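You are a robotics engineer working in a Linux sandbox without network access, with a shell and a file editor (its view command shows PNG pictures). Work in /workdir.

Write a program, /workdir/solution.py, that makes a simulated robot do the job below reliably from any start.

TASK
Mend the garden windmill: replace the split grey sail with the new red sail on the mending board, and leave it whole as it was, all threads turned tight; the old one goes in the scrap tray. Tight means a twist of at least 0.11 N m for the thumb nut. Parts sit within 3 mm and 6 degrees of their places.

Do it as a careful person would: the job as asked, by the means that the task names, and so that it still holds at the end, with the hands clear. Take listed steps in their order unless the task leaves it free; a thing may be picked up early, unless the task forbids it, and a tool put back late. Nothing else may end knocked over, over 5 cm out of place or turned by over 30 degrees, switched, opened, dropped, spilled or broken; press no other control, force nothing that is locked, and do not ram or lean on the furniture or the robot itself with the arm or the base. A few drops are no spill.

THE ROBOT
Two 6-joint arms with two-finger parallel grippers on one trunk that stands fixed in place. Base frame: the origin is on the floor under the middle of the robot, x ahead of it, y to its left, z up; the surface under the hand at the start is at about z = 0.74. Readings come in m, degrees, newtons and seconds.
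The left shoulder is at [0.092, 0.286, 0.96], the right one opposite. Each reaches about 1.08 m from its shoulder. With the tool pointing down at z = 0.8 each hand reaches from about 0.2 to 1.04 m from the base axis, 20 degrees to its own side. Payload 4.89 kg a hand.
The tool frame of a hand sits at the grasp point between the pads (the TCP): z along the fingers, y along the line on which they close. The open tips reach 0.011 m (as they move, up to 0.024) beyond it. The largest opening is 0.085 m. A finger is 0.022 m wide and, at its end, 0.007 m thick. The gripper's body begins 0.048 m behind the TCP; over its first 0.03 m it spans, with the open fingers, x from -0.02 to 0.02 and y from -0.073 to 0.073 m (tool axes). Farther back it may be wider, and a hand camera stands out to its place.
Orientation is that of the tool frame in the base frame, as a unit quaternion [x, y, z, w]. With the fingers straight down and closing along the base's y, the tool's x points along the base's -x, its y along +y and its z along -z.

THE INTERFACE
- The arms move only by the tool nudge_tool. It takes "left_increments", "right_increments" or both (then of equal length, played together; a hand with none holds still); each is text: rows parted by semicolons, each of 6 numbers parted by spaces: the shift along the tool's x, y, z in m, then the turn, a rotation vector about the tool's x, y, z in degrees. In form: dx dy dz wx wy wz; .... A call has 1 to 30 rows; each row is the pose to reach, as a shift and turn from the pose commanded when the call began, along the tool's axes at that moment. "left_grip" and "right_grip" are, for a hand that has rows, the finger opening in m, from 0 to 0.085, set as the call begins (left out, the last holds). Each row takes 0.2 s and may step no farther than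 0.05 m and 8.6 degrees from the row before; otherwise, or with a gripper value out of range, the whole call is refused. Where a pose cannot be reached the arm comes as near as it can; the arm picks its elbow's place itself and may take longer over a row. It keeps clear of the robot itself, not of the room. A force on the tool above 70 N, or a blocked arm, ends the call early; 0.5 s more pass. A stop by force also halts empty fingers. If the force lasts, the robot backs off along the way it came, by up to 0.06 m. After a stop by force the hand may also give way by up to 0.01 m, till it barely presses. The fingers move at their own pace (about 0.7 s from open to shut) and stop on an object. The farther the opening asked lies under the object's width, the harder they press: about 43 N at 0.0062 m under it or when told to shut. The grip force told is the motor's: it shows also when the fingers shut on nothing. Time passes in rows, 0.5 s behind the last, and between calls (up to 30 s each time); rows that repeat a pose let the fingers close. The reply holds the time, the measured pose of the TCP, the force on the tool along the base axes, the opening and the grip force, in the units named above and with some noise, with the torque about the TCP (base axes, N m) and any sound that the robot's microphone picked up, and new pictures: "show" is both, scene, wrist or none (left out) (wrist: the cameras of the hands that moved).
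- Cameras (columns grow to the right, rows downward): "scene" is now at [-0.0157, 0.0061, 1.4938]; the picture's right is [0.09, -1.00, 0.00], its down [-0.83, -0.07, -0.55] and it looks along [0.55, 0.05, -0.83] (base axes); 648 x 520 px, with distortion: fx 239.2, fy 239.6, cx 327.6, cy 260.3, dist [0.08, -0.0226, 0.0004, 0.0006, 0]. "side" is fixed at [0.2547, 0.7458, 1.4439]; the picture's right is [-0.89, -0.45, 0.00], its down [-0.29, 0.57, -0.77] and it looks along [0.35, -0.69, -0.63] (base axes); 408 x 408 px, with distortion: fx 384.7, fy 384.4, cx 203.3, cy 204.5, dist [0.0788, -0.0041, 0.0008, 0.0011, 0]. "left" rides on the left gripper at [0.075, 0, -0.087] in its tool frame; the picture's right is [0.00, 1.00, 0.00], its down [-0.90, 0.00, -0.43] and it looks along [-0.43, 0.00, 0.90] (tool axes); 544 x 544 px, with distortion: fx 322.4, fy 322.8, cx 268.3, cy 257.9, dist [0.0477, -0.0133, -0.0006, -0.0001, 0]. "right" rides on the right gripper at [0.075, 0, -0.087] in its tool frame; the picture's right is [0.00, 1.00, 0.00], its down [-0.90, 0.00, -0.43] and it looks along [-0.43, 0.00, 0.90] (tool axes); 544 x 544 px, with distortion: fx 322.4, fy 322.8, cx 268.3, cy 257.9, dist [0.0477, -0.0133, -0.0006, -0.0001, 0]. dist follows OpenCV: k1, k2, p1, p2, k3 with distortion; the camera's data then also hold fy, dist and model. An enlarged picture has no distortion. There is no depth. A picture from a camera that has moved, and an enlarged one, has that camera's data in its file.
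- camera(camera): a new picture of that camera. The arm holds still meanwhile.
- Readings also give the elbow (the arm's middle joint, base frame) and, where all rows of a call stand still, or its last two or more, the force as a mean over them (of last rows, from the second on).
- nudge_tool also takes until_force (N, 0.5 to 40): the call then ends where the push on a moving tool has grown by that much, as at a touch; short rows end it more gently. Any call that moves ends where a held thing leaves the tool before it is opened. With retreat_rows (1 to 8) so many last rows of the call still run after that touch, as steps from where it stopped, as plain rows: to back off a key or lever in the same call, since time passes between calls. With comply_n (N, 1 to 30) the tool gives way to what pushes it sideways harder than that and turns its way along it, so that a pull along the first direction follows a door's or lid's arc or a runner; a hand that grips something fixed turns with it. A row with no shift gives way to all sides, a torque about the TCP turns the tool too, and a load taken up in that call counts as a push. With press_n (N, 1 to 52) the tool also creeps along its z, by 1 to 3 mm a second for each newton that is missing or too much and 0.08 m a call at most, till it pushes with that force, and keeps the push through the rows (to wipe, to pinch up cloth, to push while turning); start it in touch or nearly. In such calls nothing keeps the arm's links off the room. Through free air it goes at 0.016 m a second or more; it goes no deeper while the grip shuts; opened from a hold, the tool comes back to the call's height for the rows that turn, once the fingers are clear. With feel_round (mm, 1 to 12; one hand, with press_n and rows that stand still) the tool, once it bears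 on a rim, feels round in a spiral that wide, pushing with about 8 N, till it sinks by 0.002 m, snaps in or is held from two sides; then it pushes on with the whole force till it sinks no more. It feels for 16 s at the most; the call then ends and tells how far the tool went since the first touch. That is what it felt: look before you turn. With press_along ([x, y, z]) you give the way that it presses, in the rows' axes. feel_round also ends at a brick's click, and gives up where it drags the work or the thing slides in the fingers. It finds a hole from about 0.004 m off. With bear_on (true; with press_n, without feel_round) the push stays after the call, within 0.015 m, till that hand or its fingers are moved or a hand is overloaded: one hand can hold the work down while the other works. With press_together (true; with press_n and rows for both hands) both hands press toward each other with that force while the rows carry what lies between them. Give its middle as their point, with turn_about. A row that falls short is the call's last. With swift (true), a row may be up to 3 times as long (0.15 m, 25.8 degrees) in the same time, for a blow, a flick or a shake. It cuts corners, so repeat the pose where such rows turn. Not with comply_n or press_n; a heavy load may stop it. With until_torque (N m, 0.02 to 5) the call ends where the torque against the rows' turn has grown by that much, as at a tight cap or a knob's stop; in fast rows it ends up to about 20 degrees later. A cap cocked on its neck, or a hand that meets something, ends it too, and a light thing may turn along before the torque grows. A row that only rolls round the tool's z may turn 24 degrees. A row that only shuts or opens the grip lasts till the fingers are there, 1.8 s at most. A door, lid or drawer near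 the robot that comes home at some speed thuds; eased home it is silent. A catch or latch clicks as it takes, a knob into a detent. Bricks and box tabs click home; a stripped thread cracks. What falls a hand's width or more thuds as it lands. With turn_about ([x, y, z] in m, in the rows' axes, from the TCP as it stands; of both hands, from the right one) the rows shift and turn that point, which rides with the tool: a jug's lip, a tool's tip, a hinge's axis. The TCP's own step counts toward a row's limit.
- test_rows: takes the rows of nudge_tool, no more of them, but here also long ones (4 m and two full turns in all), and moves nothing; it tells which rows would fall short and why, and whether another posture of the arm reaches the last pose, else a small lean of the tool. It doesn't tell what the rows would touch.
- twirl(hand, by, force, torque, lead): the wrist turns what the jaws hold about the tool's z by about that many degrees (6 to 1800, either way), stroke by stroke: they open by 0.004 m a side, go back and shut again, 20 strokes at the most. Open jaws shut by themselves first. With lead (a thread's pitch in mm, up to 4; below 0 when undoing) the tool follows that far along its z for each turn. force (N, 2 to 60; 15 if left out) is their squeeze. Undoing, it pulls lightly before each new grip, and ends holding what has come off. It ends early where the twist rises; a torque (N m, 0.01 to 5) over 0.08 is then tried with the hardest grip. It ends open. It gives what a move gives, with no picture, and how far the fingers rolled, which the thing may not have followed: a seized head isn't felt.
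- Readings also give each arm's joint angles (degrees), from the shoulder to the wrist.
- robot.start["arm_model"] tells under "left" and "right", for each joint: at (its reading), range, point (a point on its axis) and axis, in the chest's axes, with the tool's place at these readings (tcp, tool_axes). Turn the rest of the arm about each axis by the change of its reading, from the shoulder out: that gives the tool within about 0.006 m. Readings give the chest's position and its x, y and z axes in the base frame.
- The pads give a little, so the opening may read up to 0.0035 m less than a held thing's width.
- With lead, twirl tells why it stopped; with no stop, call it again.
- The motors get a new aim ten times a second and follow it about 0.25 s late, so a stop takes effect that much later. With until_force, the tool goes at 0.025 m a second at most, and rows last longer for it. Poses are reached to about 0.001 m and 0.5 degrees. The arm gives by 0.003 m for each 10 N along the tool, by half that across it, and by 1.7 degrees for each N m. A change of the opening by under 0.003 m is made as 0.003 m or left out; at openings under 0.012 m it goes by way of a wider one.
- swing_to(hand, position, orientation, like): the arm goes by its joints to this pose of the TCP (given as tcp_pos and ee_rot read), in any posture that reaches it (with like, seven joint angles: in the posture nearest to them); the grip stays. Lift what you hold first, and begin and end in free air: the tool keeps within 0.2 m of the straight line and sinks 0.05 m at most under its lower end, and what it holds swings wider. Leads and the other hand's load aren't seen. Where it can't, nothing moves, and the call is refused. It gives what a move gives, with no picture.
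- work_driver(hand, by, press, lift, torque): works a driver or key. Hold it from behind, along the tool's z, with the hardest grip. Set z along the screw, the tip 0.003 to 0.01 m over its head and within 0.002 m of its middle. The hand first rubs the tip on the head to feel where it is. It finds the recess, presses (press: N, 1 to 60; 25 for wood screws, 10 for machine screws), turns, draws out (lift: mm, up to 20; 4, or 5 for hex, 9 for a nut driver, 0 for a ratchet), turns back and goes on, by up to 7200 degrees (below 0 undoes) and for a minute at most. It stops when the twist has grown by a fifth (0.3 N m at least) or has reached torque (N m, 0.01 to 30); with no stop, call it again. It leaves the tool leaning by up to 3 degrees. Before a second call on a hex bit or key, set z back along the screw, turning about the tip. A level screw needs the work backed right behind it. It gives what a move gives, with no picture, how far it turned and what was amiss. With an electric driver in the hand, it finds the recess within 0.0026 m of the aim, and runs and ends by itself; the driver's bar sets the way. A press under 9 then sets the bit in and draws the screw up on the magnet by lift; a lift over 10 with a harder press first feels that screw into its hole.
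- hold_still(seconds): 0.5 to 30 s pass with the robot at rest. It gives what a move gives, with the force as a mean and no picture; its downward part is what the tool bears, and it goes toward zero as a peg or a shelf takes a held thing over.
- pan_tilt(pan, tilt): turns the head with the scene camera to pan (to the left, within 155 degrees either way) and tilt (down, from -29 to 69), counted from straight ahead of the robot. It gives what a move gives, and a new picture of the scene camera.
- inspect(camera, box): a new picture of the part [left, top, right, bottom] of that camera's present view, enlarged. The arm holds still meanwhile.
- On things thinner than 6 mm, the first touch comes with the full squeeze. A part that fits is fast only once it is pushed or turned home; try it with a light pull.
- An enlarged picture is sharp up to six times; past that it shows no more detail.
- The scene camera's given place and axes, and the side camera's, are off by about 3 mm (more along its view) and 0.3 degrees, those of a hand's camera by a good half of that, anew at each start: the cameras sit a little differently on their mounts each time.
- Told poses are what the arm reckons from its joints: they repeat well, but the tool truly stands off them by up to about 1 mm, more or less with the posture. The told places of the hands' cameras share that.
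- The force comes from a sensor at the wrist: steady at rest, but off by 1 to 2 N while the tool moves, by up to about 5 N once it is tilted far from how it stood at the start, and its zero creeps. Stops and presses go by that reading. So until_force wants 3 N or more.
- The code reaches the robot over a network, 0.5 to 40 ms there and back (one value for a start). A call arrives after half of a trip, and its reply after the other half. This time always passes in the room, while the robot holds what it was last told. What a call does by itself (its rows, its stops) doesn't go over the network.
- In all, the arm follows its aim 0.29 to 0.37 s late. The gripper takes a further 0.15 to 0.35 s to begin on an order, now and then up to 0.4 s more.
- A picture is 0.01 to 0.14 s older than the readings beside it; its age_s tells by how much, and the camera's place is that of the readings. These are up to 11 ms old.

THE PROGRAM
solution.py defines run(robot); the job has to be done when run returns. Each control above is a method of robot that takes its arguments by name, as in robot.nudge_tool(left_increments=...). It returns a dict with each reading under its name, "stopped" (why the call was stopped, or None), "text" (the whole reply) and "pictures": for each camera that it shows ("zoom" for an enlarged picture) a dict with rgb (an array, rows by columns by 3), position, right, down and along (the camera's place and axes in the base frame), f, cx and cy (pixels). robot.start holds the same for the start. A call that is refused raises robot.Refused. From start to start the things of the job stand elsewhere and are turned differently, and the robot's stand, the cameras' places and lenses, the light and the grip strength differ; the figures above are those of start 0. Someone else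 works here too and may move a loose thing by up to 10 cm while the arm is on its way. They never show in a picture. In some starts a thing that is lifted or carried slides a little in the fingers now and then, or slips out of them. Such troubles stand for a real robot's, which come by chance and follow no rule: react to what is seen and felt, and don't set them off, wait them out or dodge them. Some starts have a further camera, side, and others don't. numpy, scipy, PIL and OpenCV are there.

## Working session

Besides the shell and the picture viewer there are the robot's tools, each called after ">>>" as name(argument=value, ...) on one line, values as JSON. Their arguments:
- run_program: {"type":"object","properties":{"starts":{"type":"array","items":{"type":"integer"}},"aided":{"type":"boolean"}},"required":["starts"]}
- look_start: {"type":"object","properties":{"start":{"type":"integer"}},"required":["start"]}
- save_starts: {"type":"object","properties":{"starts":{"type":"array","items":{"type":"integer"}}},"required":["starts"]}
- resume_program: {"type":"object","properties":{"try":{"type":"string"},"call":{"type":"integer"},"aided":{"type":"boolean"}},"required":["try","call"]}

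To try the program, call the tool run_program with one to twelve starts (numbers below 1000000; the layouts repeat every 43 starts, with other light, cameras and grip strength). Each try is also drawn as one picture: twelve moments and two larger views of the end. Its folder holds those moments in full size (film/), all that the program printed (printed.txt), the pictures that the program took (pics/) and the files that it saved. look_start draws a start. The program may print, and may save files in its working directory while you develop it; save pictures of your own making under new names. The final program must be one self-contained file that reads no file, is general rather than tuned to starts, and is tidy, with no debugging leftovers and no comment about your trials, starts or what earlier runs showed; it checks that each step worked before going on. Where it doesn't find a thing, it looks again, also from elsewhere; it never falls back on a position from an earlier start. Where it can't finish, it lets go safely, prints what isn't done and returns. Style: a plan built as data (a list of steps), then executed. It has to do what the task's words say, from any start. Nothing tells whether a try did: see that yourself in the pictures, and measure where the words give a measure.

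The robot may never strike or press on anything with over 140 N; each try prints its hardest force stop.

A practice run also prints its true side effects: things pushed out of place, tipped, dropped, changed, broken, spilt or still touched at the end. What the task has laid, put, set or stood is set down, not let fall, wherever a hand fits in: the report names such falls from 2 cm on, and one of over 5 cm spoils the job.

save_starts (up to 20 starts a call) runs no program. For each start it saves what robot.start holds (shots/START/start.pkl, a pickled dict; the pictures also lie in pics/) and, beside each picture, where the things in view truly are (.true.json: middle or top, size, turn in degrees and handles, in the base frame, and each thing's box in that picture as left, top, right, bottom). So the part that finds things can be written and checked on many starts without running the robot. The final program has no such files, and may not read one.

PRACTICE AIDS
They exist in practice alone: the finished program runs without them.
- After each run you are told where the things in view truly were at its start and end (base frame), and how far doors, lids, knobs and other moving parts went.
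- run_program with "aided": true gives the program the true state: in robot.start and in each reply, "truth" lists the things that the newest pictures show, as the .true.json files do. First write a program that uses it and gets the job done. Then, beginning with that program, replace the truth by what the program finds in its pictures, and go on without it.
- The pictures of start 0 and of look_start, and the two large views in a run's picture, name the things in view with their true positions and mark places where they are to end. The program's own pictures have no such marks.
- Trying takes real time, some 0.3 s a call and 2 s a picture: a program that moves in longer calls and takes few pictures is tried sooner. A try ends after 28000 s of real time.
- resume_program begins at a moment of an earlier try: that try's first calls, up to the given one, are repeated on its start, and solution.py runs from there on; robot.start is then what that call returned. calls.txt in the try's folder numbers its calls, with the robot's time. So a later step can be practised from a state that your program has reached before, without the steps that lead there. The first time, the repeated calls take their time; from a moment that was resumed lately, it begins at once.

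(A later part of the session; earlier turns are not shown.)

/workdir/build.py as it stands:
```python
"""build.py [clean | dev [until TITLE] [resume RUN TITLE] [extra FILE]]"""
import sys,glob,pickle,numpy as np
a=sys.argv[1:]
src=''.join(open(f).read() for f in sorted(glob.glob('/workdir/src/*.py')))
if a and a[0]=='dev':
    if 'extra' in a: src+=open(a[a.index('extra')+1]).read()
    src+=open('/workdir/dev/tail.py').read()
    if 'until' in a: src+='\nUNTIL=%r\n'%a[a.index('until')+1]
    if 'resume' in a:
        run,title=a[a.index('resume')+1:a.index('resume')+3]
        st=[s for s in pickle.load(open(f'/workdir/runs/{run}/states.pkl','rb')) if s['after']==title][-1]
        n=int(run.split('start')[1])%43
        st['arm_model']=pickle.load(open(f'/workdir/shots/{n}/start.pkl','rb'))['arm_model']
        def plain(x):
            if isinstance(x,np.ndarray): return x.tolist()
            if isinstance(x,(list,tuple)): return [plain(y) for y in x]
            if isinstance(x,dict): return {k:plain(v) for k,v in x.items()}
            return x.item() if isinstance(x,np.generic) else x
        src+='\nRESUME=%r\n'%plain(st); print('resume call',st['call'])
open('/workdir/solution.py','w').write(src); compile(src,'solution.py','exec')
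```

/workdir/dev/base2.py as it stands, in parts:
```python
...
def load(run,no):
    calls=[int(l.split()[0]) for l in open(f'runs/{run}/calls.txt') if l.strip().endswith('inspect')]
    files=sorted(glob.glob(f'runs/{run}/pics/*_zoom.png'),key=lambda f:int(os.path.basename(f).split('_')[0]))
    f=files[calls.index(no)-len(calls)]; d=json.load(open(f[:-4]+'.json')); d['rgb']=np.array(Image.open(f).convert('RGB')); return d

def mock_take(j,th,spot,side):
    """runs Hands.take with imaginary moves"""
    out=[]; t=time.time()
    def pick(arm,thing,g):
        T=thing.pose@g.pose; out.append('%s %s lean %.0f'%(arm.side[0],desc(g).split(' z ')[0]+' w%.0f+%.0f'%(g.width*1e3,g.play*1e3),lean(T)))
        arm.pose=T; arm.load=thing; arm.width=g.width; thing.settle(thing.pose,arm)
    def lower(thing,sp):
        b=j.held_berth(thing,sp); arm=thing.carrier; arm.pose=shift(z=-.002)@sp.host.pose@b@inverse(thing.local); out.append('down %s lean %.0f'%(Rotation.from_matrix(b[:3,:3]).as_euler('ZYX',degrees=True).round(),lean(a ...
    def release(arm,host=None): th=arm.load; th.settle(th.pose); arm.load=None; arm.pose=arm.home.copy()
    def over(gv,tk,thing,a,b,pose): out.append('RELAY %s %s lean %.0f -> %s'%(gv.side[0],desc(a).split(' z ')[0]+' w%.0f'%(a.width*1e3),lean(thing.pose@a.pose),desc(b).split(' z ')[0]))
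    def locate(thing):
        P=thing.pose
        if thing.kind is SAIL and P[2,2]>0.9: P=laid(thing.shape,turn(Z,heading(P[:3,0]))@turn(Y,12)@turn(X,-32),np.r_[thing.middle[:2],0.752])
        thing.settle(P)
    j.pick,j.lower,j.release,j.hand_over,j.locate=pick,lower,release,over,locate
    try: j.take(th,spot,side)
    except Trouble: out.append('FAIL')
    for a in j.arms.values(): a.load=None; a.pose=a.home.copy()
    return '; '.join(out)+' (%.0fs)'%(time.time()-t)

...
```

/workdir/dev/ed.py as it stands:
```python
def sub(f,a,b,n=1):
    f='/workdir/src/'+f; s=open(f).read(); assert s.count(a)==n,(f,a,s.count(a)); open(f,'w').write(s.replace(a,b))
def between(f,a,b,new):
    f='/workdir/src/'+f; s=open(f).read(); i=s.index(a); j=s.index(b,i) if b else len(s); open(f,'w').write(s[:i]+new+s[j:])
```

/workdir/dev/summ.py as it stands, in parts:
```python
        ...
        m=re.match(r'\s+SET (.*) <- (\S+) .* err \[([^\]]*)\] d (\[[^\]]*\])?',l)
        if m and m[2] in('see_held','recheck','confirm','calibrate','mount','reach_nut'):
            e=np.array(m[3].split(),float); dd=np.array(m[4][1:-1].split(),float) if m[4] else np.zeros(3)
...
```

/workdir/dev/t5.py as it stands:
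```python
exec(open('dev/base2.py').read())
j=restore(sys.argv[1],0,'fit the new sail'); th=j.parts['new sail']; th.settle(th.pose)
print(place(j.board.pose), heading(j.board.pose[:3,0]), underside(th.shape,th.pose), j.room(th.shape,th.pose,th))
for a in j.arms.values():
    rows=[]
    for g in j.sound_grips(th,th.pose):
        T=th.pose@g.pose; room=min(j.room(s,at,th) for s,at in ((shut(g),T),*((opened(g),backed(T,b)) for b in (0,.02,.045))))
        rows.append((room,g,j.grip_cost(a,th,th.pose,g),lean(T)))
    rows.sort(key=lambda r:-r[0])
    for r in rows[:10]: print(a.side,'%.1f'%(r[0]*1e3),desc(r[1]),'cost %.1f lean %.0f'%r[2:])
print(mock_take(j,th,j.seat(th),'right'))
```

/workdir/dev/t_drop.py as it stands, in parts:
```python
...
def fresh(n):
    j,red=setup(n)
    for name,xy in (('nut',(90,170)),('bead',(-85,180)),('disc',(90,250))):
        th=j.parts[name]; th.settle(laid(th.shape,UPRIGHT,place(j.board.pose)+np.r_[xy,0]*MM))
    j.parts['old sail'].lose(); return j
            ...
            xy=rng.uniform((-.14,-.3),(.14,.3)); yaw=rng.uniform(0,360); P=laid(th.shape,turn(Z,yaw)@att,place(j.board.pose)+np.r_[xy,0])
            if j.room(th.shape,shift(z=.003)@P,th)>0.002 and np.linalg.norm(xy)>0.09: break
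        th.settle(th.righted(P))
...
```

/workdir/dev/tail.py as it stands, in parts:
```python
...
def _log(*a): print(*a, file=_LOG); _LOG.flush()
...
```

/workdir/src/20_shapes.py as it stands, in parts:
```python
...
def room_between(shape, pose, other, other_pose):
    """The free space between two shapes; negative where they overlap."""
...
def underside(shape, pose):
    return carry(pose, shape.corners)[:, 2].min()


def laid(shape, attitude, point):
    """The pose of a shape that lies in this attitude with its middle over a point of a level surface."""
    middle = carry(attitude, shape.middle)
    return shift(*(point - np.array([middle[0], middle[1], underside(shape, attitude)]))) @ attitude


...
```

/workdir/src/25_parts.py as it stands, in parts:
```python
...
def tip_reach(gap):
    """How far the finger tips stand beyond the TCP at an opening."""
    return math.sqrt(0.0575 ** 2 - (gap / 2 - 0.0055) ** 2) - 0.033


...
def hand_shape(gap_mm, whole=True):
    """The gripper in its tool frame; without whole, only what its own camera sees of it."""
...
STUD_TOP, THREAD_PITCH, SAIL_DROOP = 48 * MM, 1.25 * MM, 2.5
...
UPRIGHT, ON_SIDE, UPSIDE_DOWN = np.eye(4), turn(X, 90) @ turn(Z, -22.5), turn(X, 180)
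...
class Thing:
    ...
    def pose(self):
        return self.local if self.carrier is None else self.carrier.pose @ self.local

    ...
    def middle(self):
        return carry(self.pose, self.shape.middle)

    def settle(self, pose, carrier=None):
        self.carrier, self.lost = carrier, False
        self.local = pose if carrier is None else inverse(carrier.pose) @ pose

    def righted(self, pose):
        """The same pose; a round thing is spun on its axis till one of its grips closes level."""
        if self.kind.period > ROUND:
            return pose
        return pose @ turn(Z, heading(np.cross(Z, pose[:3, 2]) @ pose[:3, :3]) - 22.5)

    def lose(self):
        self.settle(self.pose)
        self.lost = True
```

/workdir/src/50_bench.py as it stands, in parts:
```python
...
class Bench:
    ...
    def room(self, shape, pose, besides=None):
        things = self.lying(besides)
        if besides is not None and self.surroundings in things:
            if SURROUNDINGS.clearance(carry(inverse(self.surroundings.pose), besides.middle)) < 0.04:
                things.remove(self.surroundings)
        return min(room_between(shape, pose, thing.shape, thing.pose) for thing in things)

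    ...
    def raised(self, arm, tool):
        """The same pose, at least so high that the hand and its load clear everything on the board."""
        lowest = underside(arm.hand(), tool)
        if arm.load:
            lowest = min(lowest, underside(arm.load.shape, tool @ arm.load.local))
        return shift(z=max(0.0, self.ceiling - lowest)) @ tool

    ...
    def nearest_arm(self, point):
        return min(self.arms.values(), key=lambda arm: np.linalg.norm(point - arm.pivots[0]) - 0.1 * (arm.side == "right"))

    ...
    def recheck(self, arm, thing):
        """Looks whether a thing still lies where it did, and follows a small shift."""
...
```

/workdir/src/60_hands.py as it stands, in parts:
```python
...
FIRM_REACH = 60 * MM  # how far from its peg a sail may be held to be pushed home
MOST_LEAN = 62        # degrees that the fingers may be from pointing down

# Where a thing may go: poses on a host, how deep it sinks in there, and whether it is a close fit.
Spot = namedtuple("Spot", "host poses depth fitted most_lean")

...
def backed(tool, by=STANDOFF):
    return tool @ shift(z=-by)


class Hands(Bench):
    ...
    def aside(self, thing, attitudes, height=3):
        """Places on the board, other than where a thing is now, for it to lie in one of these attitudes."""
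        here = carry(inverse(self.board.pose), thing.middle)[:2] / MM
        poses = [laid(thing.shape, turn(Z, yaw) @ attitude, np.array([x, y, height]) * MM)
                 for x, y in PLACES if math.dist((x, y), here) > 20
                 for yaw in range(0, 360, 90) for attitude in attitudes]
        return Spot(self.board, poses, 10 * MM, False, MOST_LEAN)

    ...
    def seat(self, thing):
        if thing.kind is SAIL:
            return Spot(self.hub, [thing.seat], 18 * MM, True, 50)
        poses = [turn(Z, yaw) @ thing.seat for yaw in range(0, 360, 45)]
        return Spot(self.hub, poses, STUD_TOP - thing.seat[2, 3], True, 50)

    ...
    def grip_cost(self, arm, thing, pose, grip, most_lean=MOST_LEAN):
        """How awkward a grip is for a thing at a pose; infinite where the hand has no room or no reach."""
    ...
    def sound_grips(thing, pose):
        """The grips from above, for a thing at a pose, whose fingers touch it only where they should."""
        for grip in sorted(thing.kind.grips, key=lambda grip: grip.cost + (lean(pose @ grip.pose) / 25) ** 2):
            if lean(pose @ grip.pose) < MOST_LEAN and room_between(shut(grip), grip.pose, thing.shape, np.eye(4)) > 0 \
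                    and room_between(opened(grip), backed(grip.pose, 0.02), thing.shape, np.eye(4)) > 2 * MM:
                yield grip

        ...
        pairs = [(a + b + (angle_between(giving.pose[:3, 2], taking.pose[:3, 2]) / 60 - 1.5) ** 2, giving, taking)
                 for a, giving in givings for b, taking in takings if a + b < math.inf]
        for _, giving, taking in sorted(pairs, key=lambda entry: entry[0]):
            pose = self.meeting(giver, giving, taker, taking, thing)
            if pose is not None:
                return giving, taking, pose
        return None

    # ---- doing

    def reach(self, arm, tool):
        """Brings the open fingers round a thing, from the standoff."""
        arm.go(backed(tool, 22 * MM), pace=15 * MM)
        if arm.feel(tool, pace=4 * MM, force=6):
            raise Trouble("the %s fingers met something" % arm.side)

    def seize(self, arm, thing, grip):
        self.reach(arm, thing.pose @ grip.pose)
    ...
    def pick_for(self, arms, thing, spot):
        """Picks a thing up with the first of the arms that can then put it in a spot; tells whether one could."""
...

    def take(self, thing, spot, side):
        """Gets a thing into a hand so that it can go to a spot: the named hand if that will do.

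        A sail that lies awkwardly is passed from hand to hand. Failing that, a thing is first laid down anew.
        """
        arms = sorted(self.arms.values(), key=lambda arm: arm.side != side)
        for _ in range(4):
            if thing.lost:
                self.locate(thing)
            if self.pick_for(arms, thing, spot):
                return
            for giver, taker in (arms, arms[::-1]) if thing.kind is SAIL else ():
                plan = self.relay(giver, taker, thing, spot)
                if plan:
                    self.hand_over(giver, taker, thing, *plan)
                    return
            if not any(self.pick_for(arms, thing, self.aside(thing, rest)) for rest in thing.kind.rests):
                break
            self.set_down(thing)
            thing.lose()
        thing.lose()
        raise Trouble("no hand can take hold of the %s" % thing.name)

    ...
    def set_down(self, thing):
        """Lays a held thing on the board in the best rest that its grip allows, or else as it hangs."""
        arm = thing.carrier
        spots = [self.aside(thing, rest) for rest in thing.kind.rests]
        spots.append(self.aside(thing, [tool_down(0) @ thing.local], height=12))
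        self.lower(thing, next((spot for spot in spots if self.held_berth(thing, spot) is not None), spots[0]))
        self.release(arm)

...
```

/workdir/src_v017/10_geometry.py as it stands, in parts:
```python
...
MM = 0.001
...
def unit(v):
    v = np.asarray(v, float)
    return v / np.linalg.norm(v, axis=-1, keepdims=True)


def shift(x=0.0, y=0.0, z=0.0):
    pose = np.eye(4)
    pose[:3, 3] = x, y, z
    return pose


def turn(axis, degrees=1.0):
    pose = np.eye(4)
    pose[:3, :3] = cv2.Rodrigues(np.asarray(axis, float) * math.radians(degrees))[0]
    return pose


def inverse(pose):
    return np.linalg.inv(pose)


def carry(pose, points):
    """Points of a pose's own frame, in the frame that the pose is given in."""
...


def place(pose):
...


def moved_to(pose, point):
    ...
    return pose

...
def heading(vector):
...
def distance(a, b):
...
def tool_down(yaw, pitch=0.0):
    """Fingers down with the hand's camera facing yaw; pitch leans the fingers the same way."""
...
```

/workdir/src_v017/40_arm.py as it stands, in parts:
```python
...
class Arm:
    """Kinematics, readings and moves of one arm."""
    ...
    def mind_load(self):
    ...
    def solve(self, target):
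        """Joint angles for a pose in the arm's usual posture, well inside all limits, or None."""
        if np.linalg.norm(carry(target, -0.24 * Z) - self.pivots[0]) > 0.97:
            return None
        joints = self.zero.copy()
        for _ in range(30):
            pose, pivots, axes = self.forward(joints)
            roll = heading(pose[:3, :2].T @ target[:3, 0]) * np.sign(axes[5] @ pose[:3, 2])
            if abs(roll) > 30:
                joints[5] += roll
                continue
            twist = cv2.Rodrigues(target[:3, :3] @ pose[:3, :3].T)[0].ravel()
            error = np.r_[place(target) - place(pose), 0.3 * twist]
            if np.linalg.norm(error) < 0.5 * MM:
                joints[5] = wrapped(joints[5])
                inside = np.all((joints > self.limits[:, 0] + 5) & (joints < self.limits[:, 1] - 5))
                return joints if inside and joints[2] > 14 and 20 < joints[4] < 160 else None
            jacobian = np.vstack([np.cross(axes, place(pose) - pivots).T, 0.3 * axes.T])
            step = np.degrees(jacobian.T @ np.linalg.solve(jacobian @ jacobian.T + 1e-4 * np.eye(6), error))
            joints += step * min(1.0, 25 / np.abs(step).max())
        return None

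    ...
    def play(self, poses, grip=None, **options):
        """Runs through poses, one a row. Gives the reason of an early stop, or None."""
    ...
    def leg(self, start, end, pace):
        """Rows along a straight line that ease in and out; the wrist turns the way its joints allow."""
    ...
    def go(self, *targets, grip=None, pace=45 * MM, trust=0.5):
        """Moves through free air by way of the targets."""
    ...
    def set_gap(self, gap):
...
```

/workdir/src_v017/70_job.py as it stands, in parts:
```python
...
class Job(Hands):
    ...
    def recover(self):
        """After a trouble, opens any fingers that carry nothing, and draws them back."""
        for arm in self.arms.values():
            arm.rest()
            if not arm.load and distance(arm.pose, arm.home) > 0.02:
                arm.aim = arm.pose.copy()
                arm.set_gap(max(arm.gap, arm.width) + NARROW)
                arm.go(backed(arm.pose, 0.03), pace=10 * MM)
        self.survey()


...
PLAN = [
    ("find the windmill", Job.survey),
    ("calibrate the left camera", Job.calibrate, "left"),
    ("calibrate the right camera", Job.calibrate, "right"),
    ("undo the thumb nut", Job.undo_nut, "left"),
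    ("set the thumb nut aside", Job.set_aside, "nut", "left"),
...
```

```bash
cd /workdir && python3 - <<'E'
exec(open('dev/ed.py').read())
sub('40_arm.py','''                inside = np.all((joints > self.limits[:, 0] + 5) & (joints < self.limits[:, 1] - 5))
                return joints if inside and joints[2] > 14 and 20 < joints[4] < 160 else None
''','''                inside = np.all((joints > self.limits[:, 0] + 5) & (joints < self.limits[:, 1] - 5))
                roomy = joints[0] < 54 and 14 < joints[2] < 155 and 20 < joints[4] < 145
                return joints if inside and roomy else None
''')
sub('40_arm.py','''"""Joint angles for a pose in the arm's usual posture, well inside all limits, or None."""''','''"""Joint angles for a pose in the arm's usual posture, clear of its limits and of the robot, or None."""''')
sub('70_job.py','''                arm.go(backed(arm.pose, 0.03), pace=10 * MM)
''','''                arm.play([backed(arm.aim, by) for by in (0.01, 0.02, 0.03, 0.03)])
''')
sub('60_hands.py','''MOST_LEAN = 62        # degrees that the fingers may be from pointing down
''','''MOST_LEAN = 62        # degrees that the fingers may be from pointing down
SHOVE = 40 * MM       # how far a thing that is hemmed in is pushed
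SHOVE_GAP = 10 * MM   # the opening for that
''')
sub('60_hands.py','''    # ---- doing
''','''    def pushing_pose(self, arm, thing, way):
        """The pose from which the fingers can push a thing along a way, staying on the board, or None."""
        steps = [shift(*share * SHOVE * way) for share in (0, 0.25, 0.5, 0.75, 1)]
        rooms = [self.room(thing.shape, shift(z=3 * MM) @ step @ thing.pose, thing) for step in steps]
        before, after = (np.abs(carry(inverse(self.board.pose) @ steps[k], thing.middle)[:2]) for k in (0, -1))
        if min(rooms) < min(rooms[0], 1 * MM) - 0.5 * MM or np.any(after > np.maximum(before + 2 * MM, (0.14, 0.32))):
            return None
        hand, floor = hand_shape(round(SHOVE_GAP / MM)), underside(thing.shape, thing.pose) + tip_reach(SHOVE_GAP)
        for up, yaw in itertools.product((3, 15), (0, 180)):
            tool = moved_to(tool_down(heading(way) + yaw), (*thing.middle[:2], floor + up * MM))
            while room_between(hand, tool, thing.shape, thing.pose) < 3 * MM:
                tool = shift(*-2 * MM * way) @ tool
            if all(self.room(hand, at, thing) > 1.5 * MM and arm.solve(at) is not None
                   for at in (backed(tool, 0.1), backed(tool), *(step @ tool for step in steps))):
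                return tool
        return None

    # ---- doing
''')
sub('60_hands.py','''    def take(self, thing, spot, side):
        """Gets a thing into a hand so that it can go to a spot: the named hand if that will do.

        A sail that lies awkwardly is passed from hand to hand. Failing that, a thing is first laid down anew.
        """
        arms = sorted(self.arms.values(), key=lambda arm: arm.side != side)
        for _ in range(4):
''','''    def shove(self, thing):
        """Pushes a loose thing to where it is much easier to grip; tells whether there was such a place."""
        arm = self.nearest_arm(thing.middle)
        grips = list(itertools.islice(self.sound_grips(thing, thing.pose), 80))

        def awkwardness(move):
            return min([20.0] + [grip.cost + self.grip_cost(arm, thing, move @ thing.pose, grip) for grip in grips])

        ways = [self.board.pose[:3, :3] @ carry(turn(Z, yaw), X) for yaw in range(0, 360, 30)]
        pushes = [(self.pushing_pose(arm, thing, way), shift(*SHOVE * way)) for way in ways]
        pushes = [(awkwardness(move), tool, move) for tool, move in pushes if tool is not None]
        cost, tool, move = min(pushes, key=lambda entry: entry[0], default=(math.inf, None, None))
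        if cost > awkwardness(np.eye(4)) - 2:
            return False
        self.travel(arm, backed(tool), 0.085)
        self.recheck(arm, thing)
        arm.set_gap(SHOVE_GAP)
        self.reach(arm, tool)
        arm.feel(move @ tool, force=6)
        arm.go(shift(*-0.1 * place(move)) @ arm.aim, backed(arm.aim), pace=12 * MM)
        return True

    def take(self, thing, spot, side):
        """Gets a thing into a hand so that it can go to a spot: the named hand if that will do.

        A sail that lies awkwardly is passed from hand to hand. Failing that, a thing is first pushed into the open
        or laid down anew.
        """
        arms = sorted(self.arms.values(), key=lambda arm: arm.side != side)
        for _ in range(4):
''')
sub('60_hands.py','''            if not any(self.pick_for(arms, thing, self.aside(thing, rest)) for rest in thing.kind.rests):
                break
            self.set_down(thing)
            thing.lose()
''','''            if thing.carrier or not self.shove(thing):
                if not any(self.pick_for(arms, thing, self.aside(thing, rest)) for rest in thing.kind.rests):
                    break
                self.set_down(thing)
            thing.lose()
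''')
s=open('dev/base2.py').read()
s=s.replace('''    j.pick,j.lower''','''    class Done(Exception): pass
    def travel(arm,T,*a,**k): out.append('SHOVE %s from %s'%(arm.side[0],(carry(inverse(j.board.pose),place(T))[:2]*1e3).round()))
    def feel(T,**k):
        mv=place(T)-place(j._tool); out.append('by %s'%(mv*1e3).round()); th.settle(shift(*mv*0.9)@th.pose)
    def reach(arm,T): j._tool=T
    j.travel,j.reach,j.recheck=travel,reach,lambda *a:None
    for a in j.arms.values(): a.feel=feel; a.set_gap=a.go=lambda *x,**k:None
    j.pick,j.lower''')
open('dev/base2.py','w').write(s)
E
(python3 dev/t5.py 018_start128 | tail -1 & python3 dev/t5.py 018_start84 | tail -1; wait)
```

```text
SHOVE r from [-137. -166.]; by [  0. -40.  -0.]; RELAY r tip [34. -0.  6.] w12 lean 34 -> tip [4. 0. 2.] (11s)
SHOVE r from [ -31. -243.]; by [-34. -21.  -0.]; r tip [31.  0.  1.] w18+12 lean 30 (12s)
```

```bash
cd /workdir && python3 - <<'E'
exec(open('dev/ed.py').read())
sub('60_hands.py','''        self.travel(arm, backed(tool), 0.085)
        self.recheck(arm, thing)
        arm.set_gap(SHOVE_GAP)
        self.reach(arm, tool)
''','''        thing.lose()
        self.travel(arm, backed(tool), SHOVE_GAP)
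        self.reach(arm, tool)
''')
sub('60_hands.py','''            if thing.carrier or not self.shove(thing):
                if not any(self.pick_for(arms, thing, self.aside(thing, rest)) for rest in thing.kind.rests):
                    break
                self.set_down(thing)
            thing.lose()
''','''            if thing.carrier is None and self.shove(thing):
                continue
            if not any(self.pick_for(arms, thing, self.aside(thing, rest)) for rest in thing.kind.rests):
                break
            self.set_down(thing)
            thing.lose()
''')
s=open('dev/base2.py').read()
s=s.replace("th.settle(shift(*mv*0.9)@th.pose)","th.local=shift(*mv*0.9)@th.pose")
open('dev/base2.py','w').write(s)
s=open('dev/t_drop.py').read()
s=s.replace("if j.room(th.shape,shift(z=.003)@P,th)>0.002 and np.linalg.norm(xy)>0.09: break","if j.room(th.shape,shift(z=.003)@P,th)>0.002 and np.linalg.norm(xy)>0.05 and (len(sys.argv)<4 or j.room(th.shape,shift(z=.015)@P,th)<0.012): break")
open('dev/t_drop.py','w').write(s)
E
(timeout 570 python3 dev/t_drop.py 1 3 x > /tmp/a0 2>&1 &  timeout 570 python3 dev/t_drop.py 2 3 x > /tmp/a1 2>&1; wait); cat /tmp/a0 /tmp/a1 | sed 's/  */ /g' | cut -c1-250
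```

```text
bead [ 0 22 90] 20 [ 126 -213] 341 FAIL (5s)
bead [ 0 22 90] 22 [-52 -46] 297 l tip [ 0. -1. 6.] w22+12 lean 45 (2s)
bead [ 0 22 90] 11 [-55 -27] 48 l tip [-2. 1. 7.] w22+6 lean 30; down [-0. 68. 90.] lean 15; l tip [ 4. -1. 7.] w22+12 lean 15; down [-0. 68. 90.] lean 15; l tip [-1. 1. 8.] w22+12 lean 33; down [0. 0. 0.] lean 60; l tip [0. 0. 3.] w22+12 lean 0 (31s
bead [ 0 8 90] 17 [134 276] 260 l tip [ 2. -4. 7.] w22+12 lean 0; down [-0. 22. 90.] lean 0; l tip [ 2. -4. 7.] w22+12 lean 0; down [-0. 22. 90.] lean 0; l tip [ 0. -1. 6.] w22+12 lean 45 (22s)
bead [ 0 8 90] 12 [ -86 -251] 307 FAIL (5s)
bead [ 0 8 90] 23 [-44 26] 70 FAIL (7s)
nut [ 0 22 90] 32 [ -71 -145] 26 l tip [-1. 2. 8.] w30+12 lean 45; down [-0. 22. 90.] lean 45; l tip [-0. 1. 11.] w30+12 lean 30; down [90. 0. 0.] lean 60; l tip [0. 0. 4.] w30+12 lean 0 (25s)
nut [ 0 22 90] 42 [-67 157] 251 l tip [-1. 3. 11.] w30+12 lean 0; down [-0. 22. 90.] lean 0; l tip [-0. 1. 11.] w30+12 lean 30; down [90. 0. 0.] lean 60; l tip [0. 0. 4.] w30+12 lean 0 (26s)
nut [ 0 22 90] 33 [ 63 -80] 161 l tip [ 2. -5. 16.] w30+12 lean 45; down [-0. 22. 90.] lean 45; l tip [-0. 1. 11.] w30+12 lean 30; down [90. 0. 0.] lean 60; l tip [0. 0. 4.] w30+12 lean 0 (25s)
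nut [ 0 0 180] 5 [-57 161] 189 l tip [ 0. 0. 10.] w30+12 lean 30; down [ 0. -22. 90.] lean 60; l tip [ 0. 1. 11.] w30+12 lean 30; down [180. 0. 0.] lean 60; l tip [0. 0. 4.] w30+12 lean 0 (29s)
nut [ 0 0 180] 39 [-53 -62] 338 l tip [-1. 2. 8.] w30+12 lean 30; down [-0. 22. 90.] lean 60; l tip [-0. 1. 11.] w30+12 lean 30; down [90. 0. 0.] lean 60; l tip [0. 0. 4.] w30+12 lean 0 (31s)
nut [ 0 0 180] 6 [-39 84] 137 FAIL (13s)
new sail [ 0 -1 -90] 14 [85 78] 130 RELAY r tip [ 0. 6. -3.] w30 lean 1 -> tip [36. 0. 1.] (2s)
new sail [ 0 -1 -90] 16 [81 63] 310 RELAY r tip [84. 0. 6.] w5 lean 24 -> tip [30. 0. 1.] (2s)
new sail [ 0 -1 -90] 7 [-99 130] 99 RELAY r tip [84. 0. 6.] w5 lean 24 -> tip [30. 0. 1.] (3s)
new sail [ 0 0 170] 31 [-133 -229] 129 RELAY r tip [ 2. 0. -5.] w18 lean 18 -> tip [31. 0. 1.] (3s)
new sail [ 0 0 170] 6 [-79 -51] 166 r tip [37. 0. 8.] w18+12 lean 10; down [ 90. 0. 170.] lean 10; RELAY l tip [-3. 0. -6.] w18 lean 31 -> tip [29. 0. 1.] (23s)
new sail [ 0 0 170] 4 [119 73] 42 FAIL (14s)
new sail [ 0 0 90] 6 [-123 84] 16 RELAY r tip [ 2. -6. -3.] w30 lean 15 -> tip [37. 0. 1.] (3s)
new sail [ 0 0 90] 4 [-120 -252] 97 RELAY r tip [ 2. -6. -3.] w30 lean 15 -> tip [37. 0. 1.] (2s)
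new sail [ 0 0 90] 35 [-126 108] 158 RELAY r tip [34. 0. 6.] w12 lean 0 -> tip [4. 0. 2.] (3s)
new sail [ 0 12 -32] 24 [-101 33] 206 r tip [37. 0. 4.] w18+12 lean 34 (1s)
new sail [ 0 12 -32] 23 [-94 132] 142 r tip [37. 0. 4.] w18+12 lean 34 (1s)
new sail [ 0 12 -32] 5 [-59 277] 95 l tip [32. 0. 2.] w18+12 lean 35 (4s)
bead [ 0 22 90] 36 [ 47 -46] 227 FAIL (7s)
bead [ 0 22 90] 11 [ 40 -56] 185 FAIL (7s)
bead [ 0 22 90] 33 [ 53 -96] 188 l tip [-1. -3. 7.] w14+12 lean 38; down [ 0. -22. 90.] lean 7; l tip [-1. -4. 7.] w22+12 lean 15; down [ 0. -22. 90.] lean 15; l tip [1. 1. 8.] w22+12 lean 33; down [90. 0. 0.] lean 60; l tip [-0. 0. 3.] w22+12 lean 0
bead [ 0 8 90] 25 [ 56 -26] 323 FAIL (7s)
bead [ 0 8 90] 13 [52 33] 15 FAIL (7s)
bead [ 0 8 90] 35 [-115 -147] 223 l tip [ 0. -1. 6.] w22+12 lean 45 (2s)
nut [ 0 22 90] 1 [-71 84] 129 l tip [-0. 1. 11.] w30+12 lean 45; down [0. 0. 0.] lean 45; l tip [0. 0. 4.] w30+12 lean 0 (6s)
nut [ 0 22 90] 16 [ -65 -144] 152 l tip [ 3. -6. 11.] w30+12 lean 0; down [-0. 22. 90.] lean 0; l tip [ 3. -6. 11.] w30+12 lean 0; down [-0. 22. 90.] lean 0; l tip [ 1. -2. 9.] w30+12 lean 45; down [90. 0. 0.] lean 45; l tip [ 0. -0. 4.] w30+12 lean 
nut [ 0 22 90] 19 [ 42 271] 55 FAIL (7s)
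nut [ 0 0 180] 12 [ -40 -185] 170 l tip [ 0. -0. 10.] w30+12 lean 30; down [180. -68. -90.] lean 60; r tip [ 1. -0. 11.] w30+12 lean 30; down [-90. 0. 0.] lean 60; l tip [ 0. -0. 4.] w30+12 lean 0 (29s)
nut [ 0 0 180] 20 [136 278] 355 l tip [-1. 2. 8.] w30+12 lean 30; down [-0. 22. 90.] lean 60; r tip [-0. 1. 11.] w30+12 lean 30; down [90. 0. 0.] lean 60; l tip [ 0. -0. 4.] w30+12 lean 0 (31s)
nut [ 0 0 180] 7 [ -75 -260] 60 r tip [-1. 2. 8.] w30+12 lean 30; down [90. 22. 90.] lean 60; l tip [ 3. -6. 11.] w30+12 lean 0; down [-0. 22. 90.] lean 0; l tip [ 1. -2. 9.] w30+12 lean 45; down [0. 0. 0.] lean 45; l tip [0. 0. 4.] w30+12 lean 0 (41
new sail [ 0 -1 -90] 14 [-78 263] 222 RELAY r tip [34. -0. 6.] w12 lean 1 -> tip [4. 0. 2.] (3s)
new sail [ 0 -1 -90] 15 [ -89 -115] 296 RELAY r tip [ 0. 6. -3.] w30 lean 1 -> tip [36. 0. 1.] (4s)
new sail [ 0 -1 -90] 15 [ -49 -191] 265 RELAY r tip [84. -7. 3.] w5 lean 24 -> tip [30. 0. 1.] (3s)
new sail [ 0 0 170] 19 [-67 -36] 79 RELAY r tip [ 2. 0. -5.] w18 lean 18 -> tip [31. 0. 1.] (4s)
new sail [ 0 0 170] 18 [75 97] 304 RELAY r tip [-2. 0. -5.] w18 lean 18 -> tip [29. 0. 1.] (4s)
new sail [ 0 0 170] 38 [-125 -102] 268 RELAY r tip [ 2. 0. -5.] w18 lean 18 -> tip [31. 0. 1.] (4s)
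new sail [ 0 0 90] 41 [-126 94] 317 RELAY r tip [-0. -6. -3.] w30 lean 0 -> tip [36. 0. 1.] (3s)
new sail [ 0 0 90] 1 [-132 -248] 147 RELAY r tip [ 2. -6. -3.] w30 lean 15 -> tip [37. 0. 1.] (3s)
new sail [ 0 0 90] 39 [ 83 298] 13 RELAY r tip [84. 0. 6.] w5 lean 28 -> tip [13. 0. 4.] (2s)
new sail [ 0 12 -32] 5 [-83 10] 220 FAIL (15s)
new sail [ 0 12 -32] 21 [-135 235] 322 l tip [31. 0. 1.] w18+12 lean 31 (4s)
new sail [ 0 12 -32] 36 [107 66] 335 RELAY r tip [6. 0. 5.] w18 lean 54 -> tip [29. 0. 1.] (5s)
```

```bash
cd /workdir && grep -H "TROUBLE" runs/01[2-8]*/log.txt | cut -c1-150 | sort | uniq -c | sed 's/runs.//; s/.log.txt:TROUBLE Trouble//'; python3 dev/summ.py 01[678] 30 | grep -o "^0[0-9_a-z]*\|moved [a-z ]*see_held [^;]*" | tr '\n' ' ' | sed 's/ 01/\n01/g; s/moved //g; s/see_held //g; s/  */ /g' | cut -c1-200
```

```text
      2 012_start0('the split grey sail does not go down into its place')
      1 014_start0('the nut does not get tight')
      1 016_start1('the green bead is no longer where it was')
      1 016_start13('the new red sail has left the fingers')
      1 016_start16('the yellow disc is no longer where it was')
      3 016_start4('no hand can take hold of the new red sail')
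      1 017_start49('the green bead is no longer where it was') 
      1 017_start49('the left fingers shut to 16 mm instead of 22') 
      1 017_start50('the green bead does not go down into its place') 
      4 017_start50('there is no room for the green bead on the board') 
      1 017_start64('the green bead has left the fingers') 
      4 017_start76('there is no room for the green bead on the board') 
      1 017_start79('the left fingers met something') 
      1 017_start79('the yellow disc is no longer where it was') 
      1 017_start80('the right arm cannot reach where it should go') 
      1 017_start84('the right fingers shut to 40 mm instead of 49') 
      1 017_start84('the right fingers shut to 43 mm instead of 49') 
      1 017_start84('there is no room for the thumb nut on the windmill') 
      1 018_start103('the green bead is no longer where it was') 
      1 018_start104('the left fingers shut to 16 mm instead of 22') 
      1 018_start110('the thumb nut is no longer where it was') 
      5 018_start128('no hand can take hold of the new red sail') 
      1 018_start84('the left arm fell short of its aim') 
      1 018_start96('the green bead is no longer where it was') 
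016_start1
016_start13 new red sail [0.5 3.38 1.17]
016_start16
016_start23 green bead [-0.35 0. 3.19]
016_start39
016_start4
017_start47
017_start49
017_start50 green bead [ -0.63 1.33 -11.77]
017_start64 green bead [ 0.06 -0.02 3.35]
017_start69
017_start76 green bead [ 2.32 2.81 -12.35]
017_start79
017_start80
017_start81 split grey sail [-0.33 -2.07 3.86]
017_start84
018_start103 thumb nut [-0.3 -0.44 5.01]
018_start104
018_start106 new red sail [ 0.24 -2.89 0.87]
018_start110
018_start113
018_start126 new red sail [-0.61 3.26 -0.55]
018_start128
018_start50 split grey sail [ 4.13 -0.49 0.2 ] new red sail [2.94 1.1 0.84]
018_start84
018_start91
018_start96 thumb nut [-0.02 0.7 -6.4 ]
018_start98 
```

```bash
cd /workdir && python3 - <<'E'
exec(open('dev/ed.py').read())
sub('60_hands.py','''SHOVE = 40 * MM       # how far a thing that is hemmed in is pushed
SHOVE_GAP = 10 * MM   # the opening for that
''','''SHOVE_GAP = 10 * MM   # the opening with which the fingers push a thing
''')
between('60_hands.py','    def pushing_pose(','    # ---- doing','''    def pushing_pose(self, arm, thing, push):
        """The pose from which the fingers can push a thing by a vector, staying on the board, or None."""
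        steps = [shift(*share * push) for share in np.linspace(0, 1, 6)]
        rooms = [self.room(thing.shape, shift(z=3 * MM) @ step @ thing.pose, thing) for step in steps]
        before, after = (np.abs(carry(inverse(self.board.pose) @ steps[k], thing.middle)[:2]) for k in (0, -1))
        if min(rooms) < min(rooms[0], 1 * MM) - 0.5 * MM or np.any(after > np.maximum(before + 2 * MM, (0.13, 0.3))):
            return None
        hand, floor = hand_shape(round(SHOVE_GAP / MM)), underside(thing.shape, thing.pose)
        height = carry(thing.pose, thing.shape.corners)[:, 2].max() - floor
        levels = [floor + up * MM for up in (3, 15, 23) if up * MM < height - 4 * MM]
        for pitch, level, yaw in itertools.product((0, -35, -55), levels, (0, 180, 90, -90, 45, -45, 135, -135)):
            tool = tool_down(heading(push) + yaw, pitch)
            tool = moved_to(tool, thing.middle - carry(tool, tip_reach(SHOVE_GAP) * Z))
            tool = shift(z=level - underside(hand, tool)) @ tool
            while room_between(hand, tool, thing.shape, thing.pose) < 3 * MM:
                tool = shift(*-3 * MM * unit(push)) @ tool
            path = [tool, backed(tool), *(step @ tool for step in steps[1:]), backed(steps[-1] @ tool)]
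            path += [self.raised(arm, path[1]), self.raised(arm, path[-1])]
            if all(self.room(hand, at, thing) > 1.5 * MM for at in path) \\
                    and all(arm.solve(at) is not None for at in path):
                return tool
        return None

''')
between('60_hands.py','    def shove(','    def take(','''    def shove(self, thing):
        """Pushes a loose thing to where it is much easier to grip; tells whether there was such a place."""
        arm = self.nearest_arm(thing.middle)
        grips = list(itertools.islice(self.sound_grips(thing, thing.pose), 60))

        def awkwardness(push):
            return min([20.0] + [grip.cost + self.grip_cost(arm, thing, shift(*push) @ thing.pose, grip) for grip in grips])

        limit = awkwardness(np.zeros(3)) - 2
        pushes = [length * carry(turn(Z, yaw), self.board.pose[:3, 0])
                  for length in (0.04, 0.08) for yaw in range(0, 360, 30) if limit > 1]
        costs = [awkwardness(push) + 20 * np.linalg.norm(push) for push in pushes]
        for cost, push in sorted(zip(costs, pushes), key=lambda entry: entry[0]):
            tool = self.pushing_pose(arm, thing, push) if cost < limit else None
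            if tool is not None:
                thing.lose()
                self.travel(arm, backed(tool), SHOVE_GAP)
                self.reach(arm, tool)
                arm.feel(shift(*push) @ tool, pace=3 * MM, force=6)
                arm.go(shift(*-4 * MM * unit(push)) @ arm.aim, backed(arm.aim), pace=12 * MM)
                return True
        return False

''')
E
cat > dev/t8.py <<'E'
exec(open('dev/t_drop.py').read().split("if sys.argv[1]=='0'")[0])
C=[('bead',ON_SIDE,20,(126,-213),341),('bead',ON_SIDE@turn(Z,15),12,(-86,-251),307),('bead',ON_SIDE@turn(Z,15),23,(-44,26),70),('nut',UPSIDE_DOWN,6,(-39,84),137),('new sail',turn(X,170),4,(119,73),42),
('bead',ON_SIDE,36,(47,-46),227),('bead',ON_SIDE,11,(40,-56),185),('bead',ON_SIDE@turn(Z,15),25,(56,-26),323),('bead',ON_SIDE@turn(Z,15),13,(52,33),15),('nut',ON_SIDE,19,(42,271),55),('new sail',turn(Y,12)@turn(X,-32),5,(-83,10),220),('bead',UPRIGHT,5,(-50,-50),0)]
for name,att,n,xy,yaw in C[int(sys.argv[1])::2]:
    j=fresh(n); th=j.parts[name]; th.settle(th.righted(laid(th.shape,turn(Z,yaw)@att,place(j.board.pose)+np.r_[xy,0]*MM)))
    sp=j.seat(th) if name!='nut' else Spot(j.hub,[turn(Z, yaw) @ shift(z=STUD_TOP - 1 * MM) for yaw in range(0, 360, 45)],MM,True,10)
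    print(name,n,xy,yaw,mock_take(j,th,sp,'left' if name!='new sail' else 'right'),flush=True)
E
sed -i "s/out.append('SHOVE %s from %s'%(arm.side\[0\],/out.append('SHOVE %s lean %.0f from %s'%(arm.side[0],lean(T),/" dev/base2.py
(timeout 570 python3 dev/t8.py 0 > /tmp/a0 2>&1 &  timeout 570 python3 dev/t8.py 1 > /tmp/a1 2>&1; wait); cat /tmp/a0 /tmp/a1 | sed 's/  */ /g' | cut -c1-300; (python3 dev/t5.py 018_start128 | tail -1 & python3 dev/t5.py 018_start84 | tail -1; wait)
```

```text
bead 20 (126, -213) 341 FAIL (13s)
bead 23 (-44, 26) 70 FAIL (16s)
new sail 4 (119, 73) 42 SHOVE l lean 0 from [119. 25.]; by [ 0. 40. 0.]; l tip [37. 0. 8.] w18+12 lean 10; down [ 90. 0. 170.] lean 10; RELAY r tip [ 2. 0. -5.] w18 lean 18 -> tip [31. 0. 1.] (33s)
bead 11 (40, -56) 185 FAIL (16s)
bead 13 (52, 33) 15 FAIL (15s)
new sail 5 (-83, 10) 220 SHOVE l lean 35 from [-71. -30.]; by [-40. 0. 0.]; r tip [30. 0. 1.] w18+12 lean 34 (21s)
bead 12 (-86, -251) 307 SHOVE r lean 0 from [ -50. -251.]; by [-40. 0. 0.]; l tip [ 2. -4. 7.] w22+12 lean 0; down [-0. 22. 90.] lean 0; l tip [ 2. -4. 7.] w22+12 lean 0; down [-0. 22. 90.] lean 0; l tip [ 0. -1. 6.] w22+12 lean 45 (20s)
nut 6 (-39, 84) 137 FAIL (20s)
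bead 36 (47, -46) 227 FAIL (16s)
bead 25 (56, -26) 323 FAIL (17s)
nut 19 (42, 271) 55 SHOVE l lean 0 from [ 16. 256.]; by [35. 20. 0.]; l tip [-0. 1. 11.] w30+12 lean 0; down [-0. 22. 90.] lean 0; l tip [-0. 1. 11.] w30+12 lean 30; down [90. 0. 0.] lean 60; l tip [0. 0. 4.] w30+12 lean 0 (18s)
bead 5 (-50, -50) 0 l tip [-0. -0. 3.] w22+12 lean 0 (2s)
SHOVE r lean 0 from [-137. -165.]; by [  0. -40.   0.]; RELAY r tip [34. -0.  6.] w12 lean 34 -> tip [4. 0. 2.] (19s)
SHOVE r lean 0 from [ -30. -243.]; by [-34. -21.   0.]; r tip [31.  0.  1.] w18+12 lean 30 (23s)
```

```bash
cd /workdir && python3 build.py dev resume 018_start128 "put the split sail in the scrap tray" until "fit the new sail"
```

```text
resume call 137
```

>>> resume_program(try="018_start128", call=137, aided=true)

```text
start 128: the program ran to its end; ended at 402 s after 49 calls; force stops 0; side effects: none; picture: runs/020_start128/film.png
truly, at the start (base frame, m): windmill hub middle [0.61, -0.03, 0.8], turned -45.0 degrees; white sail middle [0.66, -0.081, 0.81], turned -45.0 degrees; red sail middle [0.66, 0.02, 0.81], turned 45.0 degrees; white sail middle [0.56, 0.02, 0.81], turned 135.0 degrees; red sail middle [0.476, -0.259, 0.761], turned 124.0 degrees; yellow face disc middle [0.61, -0.03, 0.831], turned -90.0 degrees; green spacer bead middle [0.61, -0.03, 0.844], turned -90.0 degrees; thumb nut middle [0.61, -0.03, 0.86], turned -90.0 degrees; split grey sail middle [0.56, -0.081, 0.81], turned -135.0 degrees; scrap tray inside top [0.7, -0.275, 0.756], turned -90.0 degrees; windmill stake middle [0.61, 0.115, 0.806], turned -90.0 degrees; mending board middle [0.62, -0.03, 0.758], turned -90.0 degrees; scrap tray middle [0.7, -0.275, 0.766], turned -90.0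 degrees; purple t-shirt middle [0.565, -0.576, 0.766], its own corners (two of the hem, then the upper outer ends) [[0.477, -0.529, 0.742], [0.593, -0.647, 0.742], [0.612, -0.625, 0.756], [0.543, -0.502, 0.741]], the middle of its top edge [0.672, -0.641, 0.748], 20% lying open
truly, at the end (base frame, m): windmill hub middle [0.611, -0.031, 0.8], turned -44.0 degrees; white sail middle [0.662, -0.081, 0.81], turned -44.0 degrees; red sail middle [0.661, 0.02, 0.81], turned 46.0 degrees; white sail middle [0.56, 0.019, 0.81], turned 135.0 degrees; red sail middle [0.561, -0.082, 0.81], turned -134.0 degrees; yellow face disc middle [0.699, 0.22, 0.758], turned -134.0 degrees; green spacer bead middle [0.525, 0.149, 0.759], turned -136.0 degrees; thumb nut middle [0.7, 0.141, 0.76], turned 45.0 degrees; split grey sail middle [0.706, -0.275, 0.766], turned -97.0 degrees; scrap tray inside top [0.7, -0.275, 0.756], turned -90.0 degrees; mending board middle [0.62, -0.03, 0.758], turned -90.0 degrees; windmill stake middle [0.611, 0.114, 0.806], turned -90.0 degrees; scrap tray middle [0.7, -0.275, 0.766], turned -90.0 degrees; purple t-shirt middle [0.565, -0.576, 0.766], its own corners (two of the hem, then the upper outer ends) [[0.477, -0.529, 0.742], [0.593, -0.647, 0.742], [0.612, -0.625, 0.756], [0.543, -0.502, 0.741]], the middle of its top edge [0.672, -0.641, 0.748], 20% lying open; windmill leaflet middle [0.951, 0.016, 0.873], turned -83.0 degrees
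The windmill is mended.
```

```bash
cd /workdir && cat > dev/x_drop.py <<'E'

# ======== dev: forced drops
_D = dict(rng=None, steps=None, now=None)
_perform = perform
def perform(job, title, step, *details):
    if _D["rng"] is None:
        _D["rng"] = np.random.default_rng(int(job.robot.start["pictures"]["scene"]["rgb"][::40, ::40].sum()))
        _D["steps"] = [PLAN[k][0] for k in _D["rng"].choice(range(4, 12), 3, replace=False)]
    _D["now"] = title if title in _D["steps"] else None
    return _perform(job, title, step, *details)
_go = Arm.go
def _godrop(self, *targets, **k):
    if self.load and _D["now"] and distance(self.aim, targets[-1]) > 0.05 and (_D["rng"].uniform() < 0.6 or _D["now"].startswith("set")):
        _D["now"] = None
        rows = [row for a, b in zip((self.aim,) + targets, targets) for row in self.leg(a, b, 45 * MM)]
        cut = int(_D["rng"].integers(1, max(2, len(rows) - 2))); load, self.load = self.load, None
        self.play(rows[:cut]); self.play(rows[cut:cut + 2] + rows[cut:cut + 2][-1:], self.gap + 0.008); self.set_gap(max(0, self.width - 0.0065))
        self.load = load; _log("FORCED DROP", load.name, place(self.pose) * 1e3); print("drop", load.name)
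        self.mind_load()
    return _go(self, *targets, **k)
Arm.go = _godrop
E
python3 build.py dev extra dev/x_drop.py
```

```text
(no output)
```

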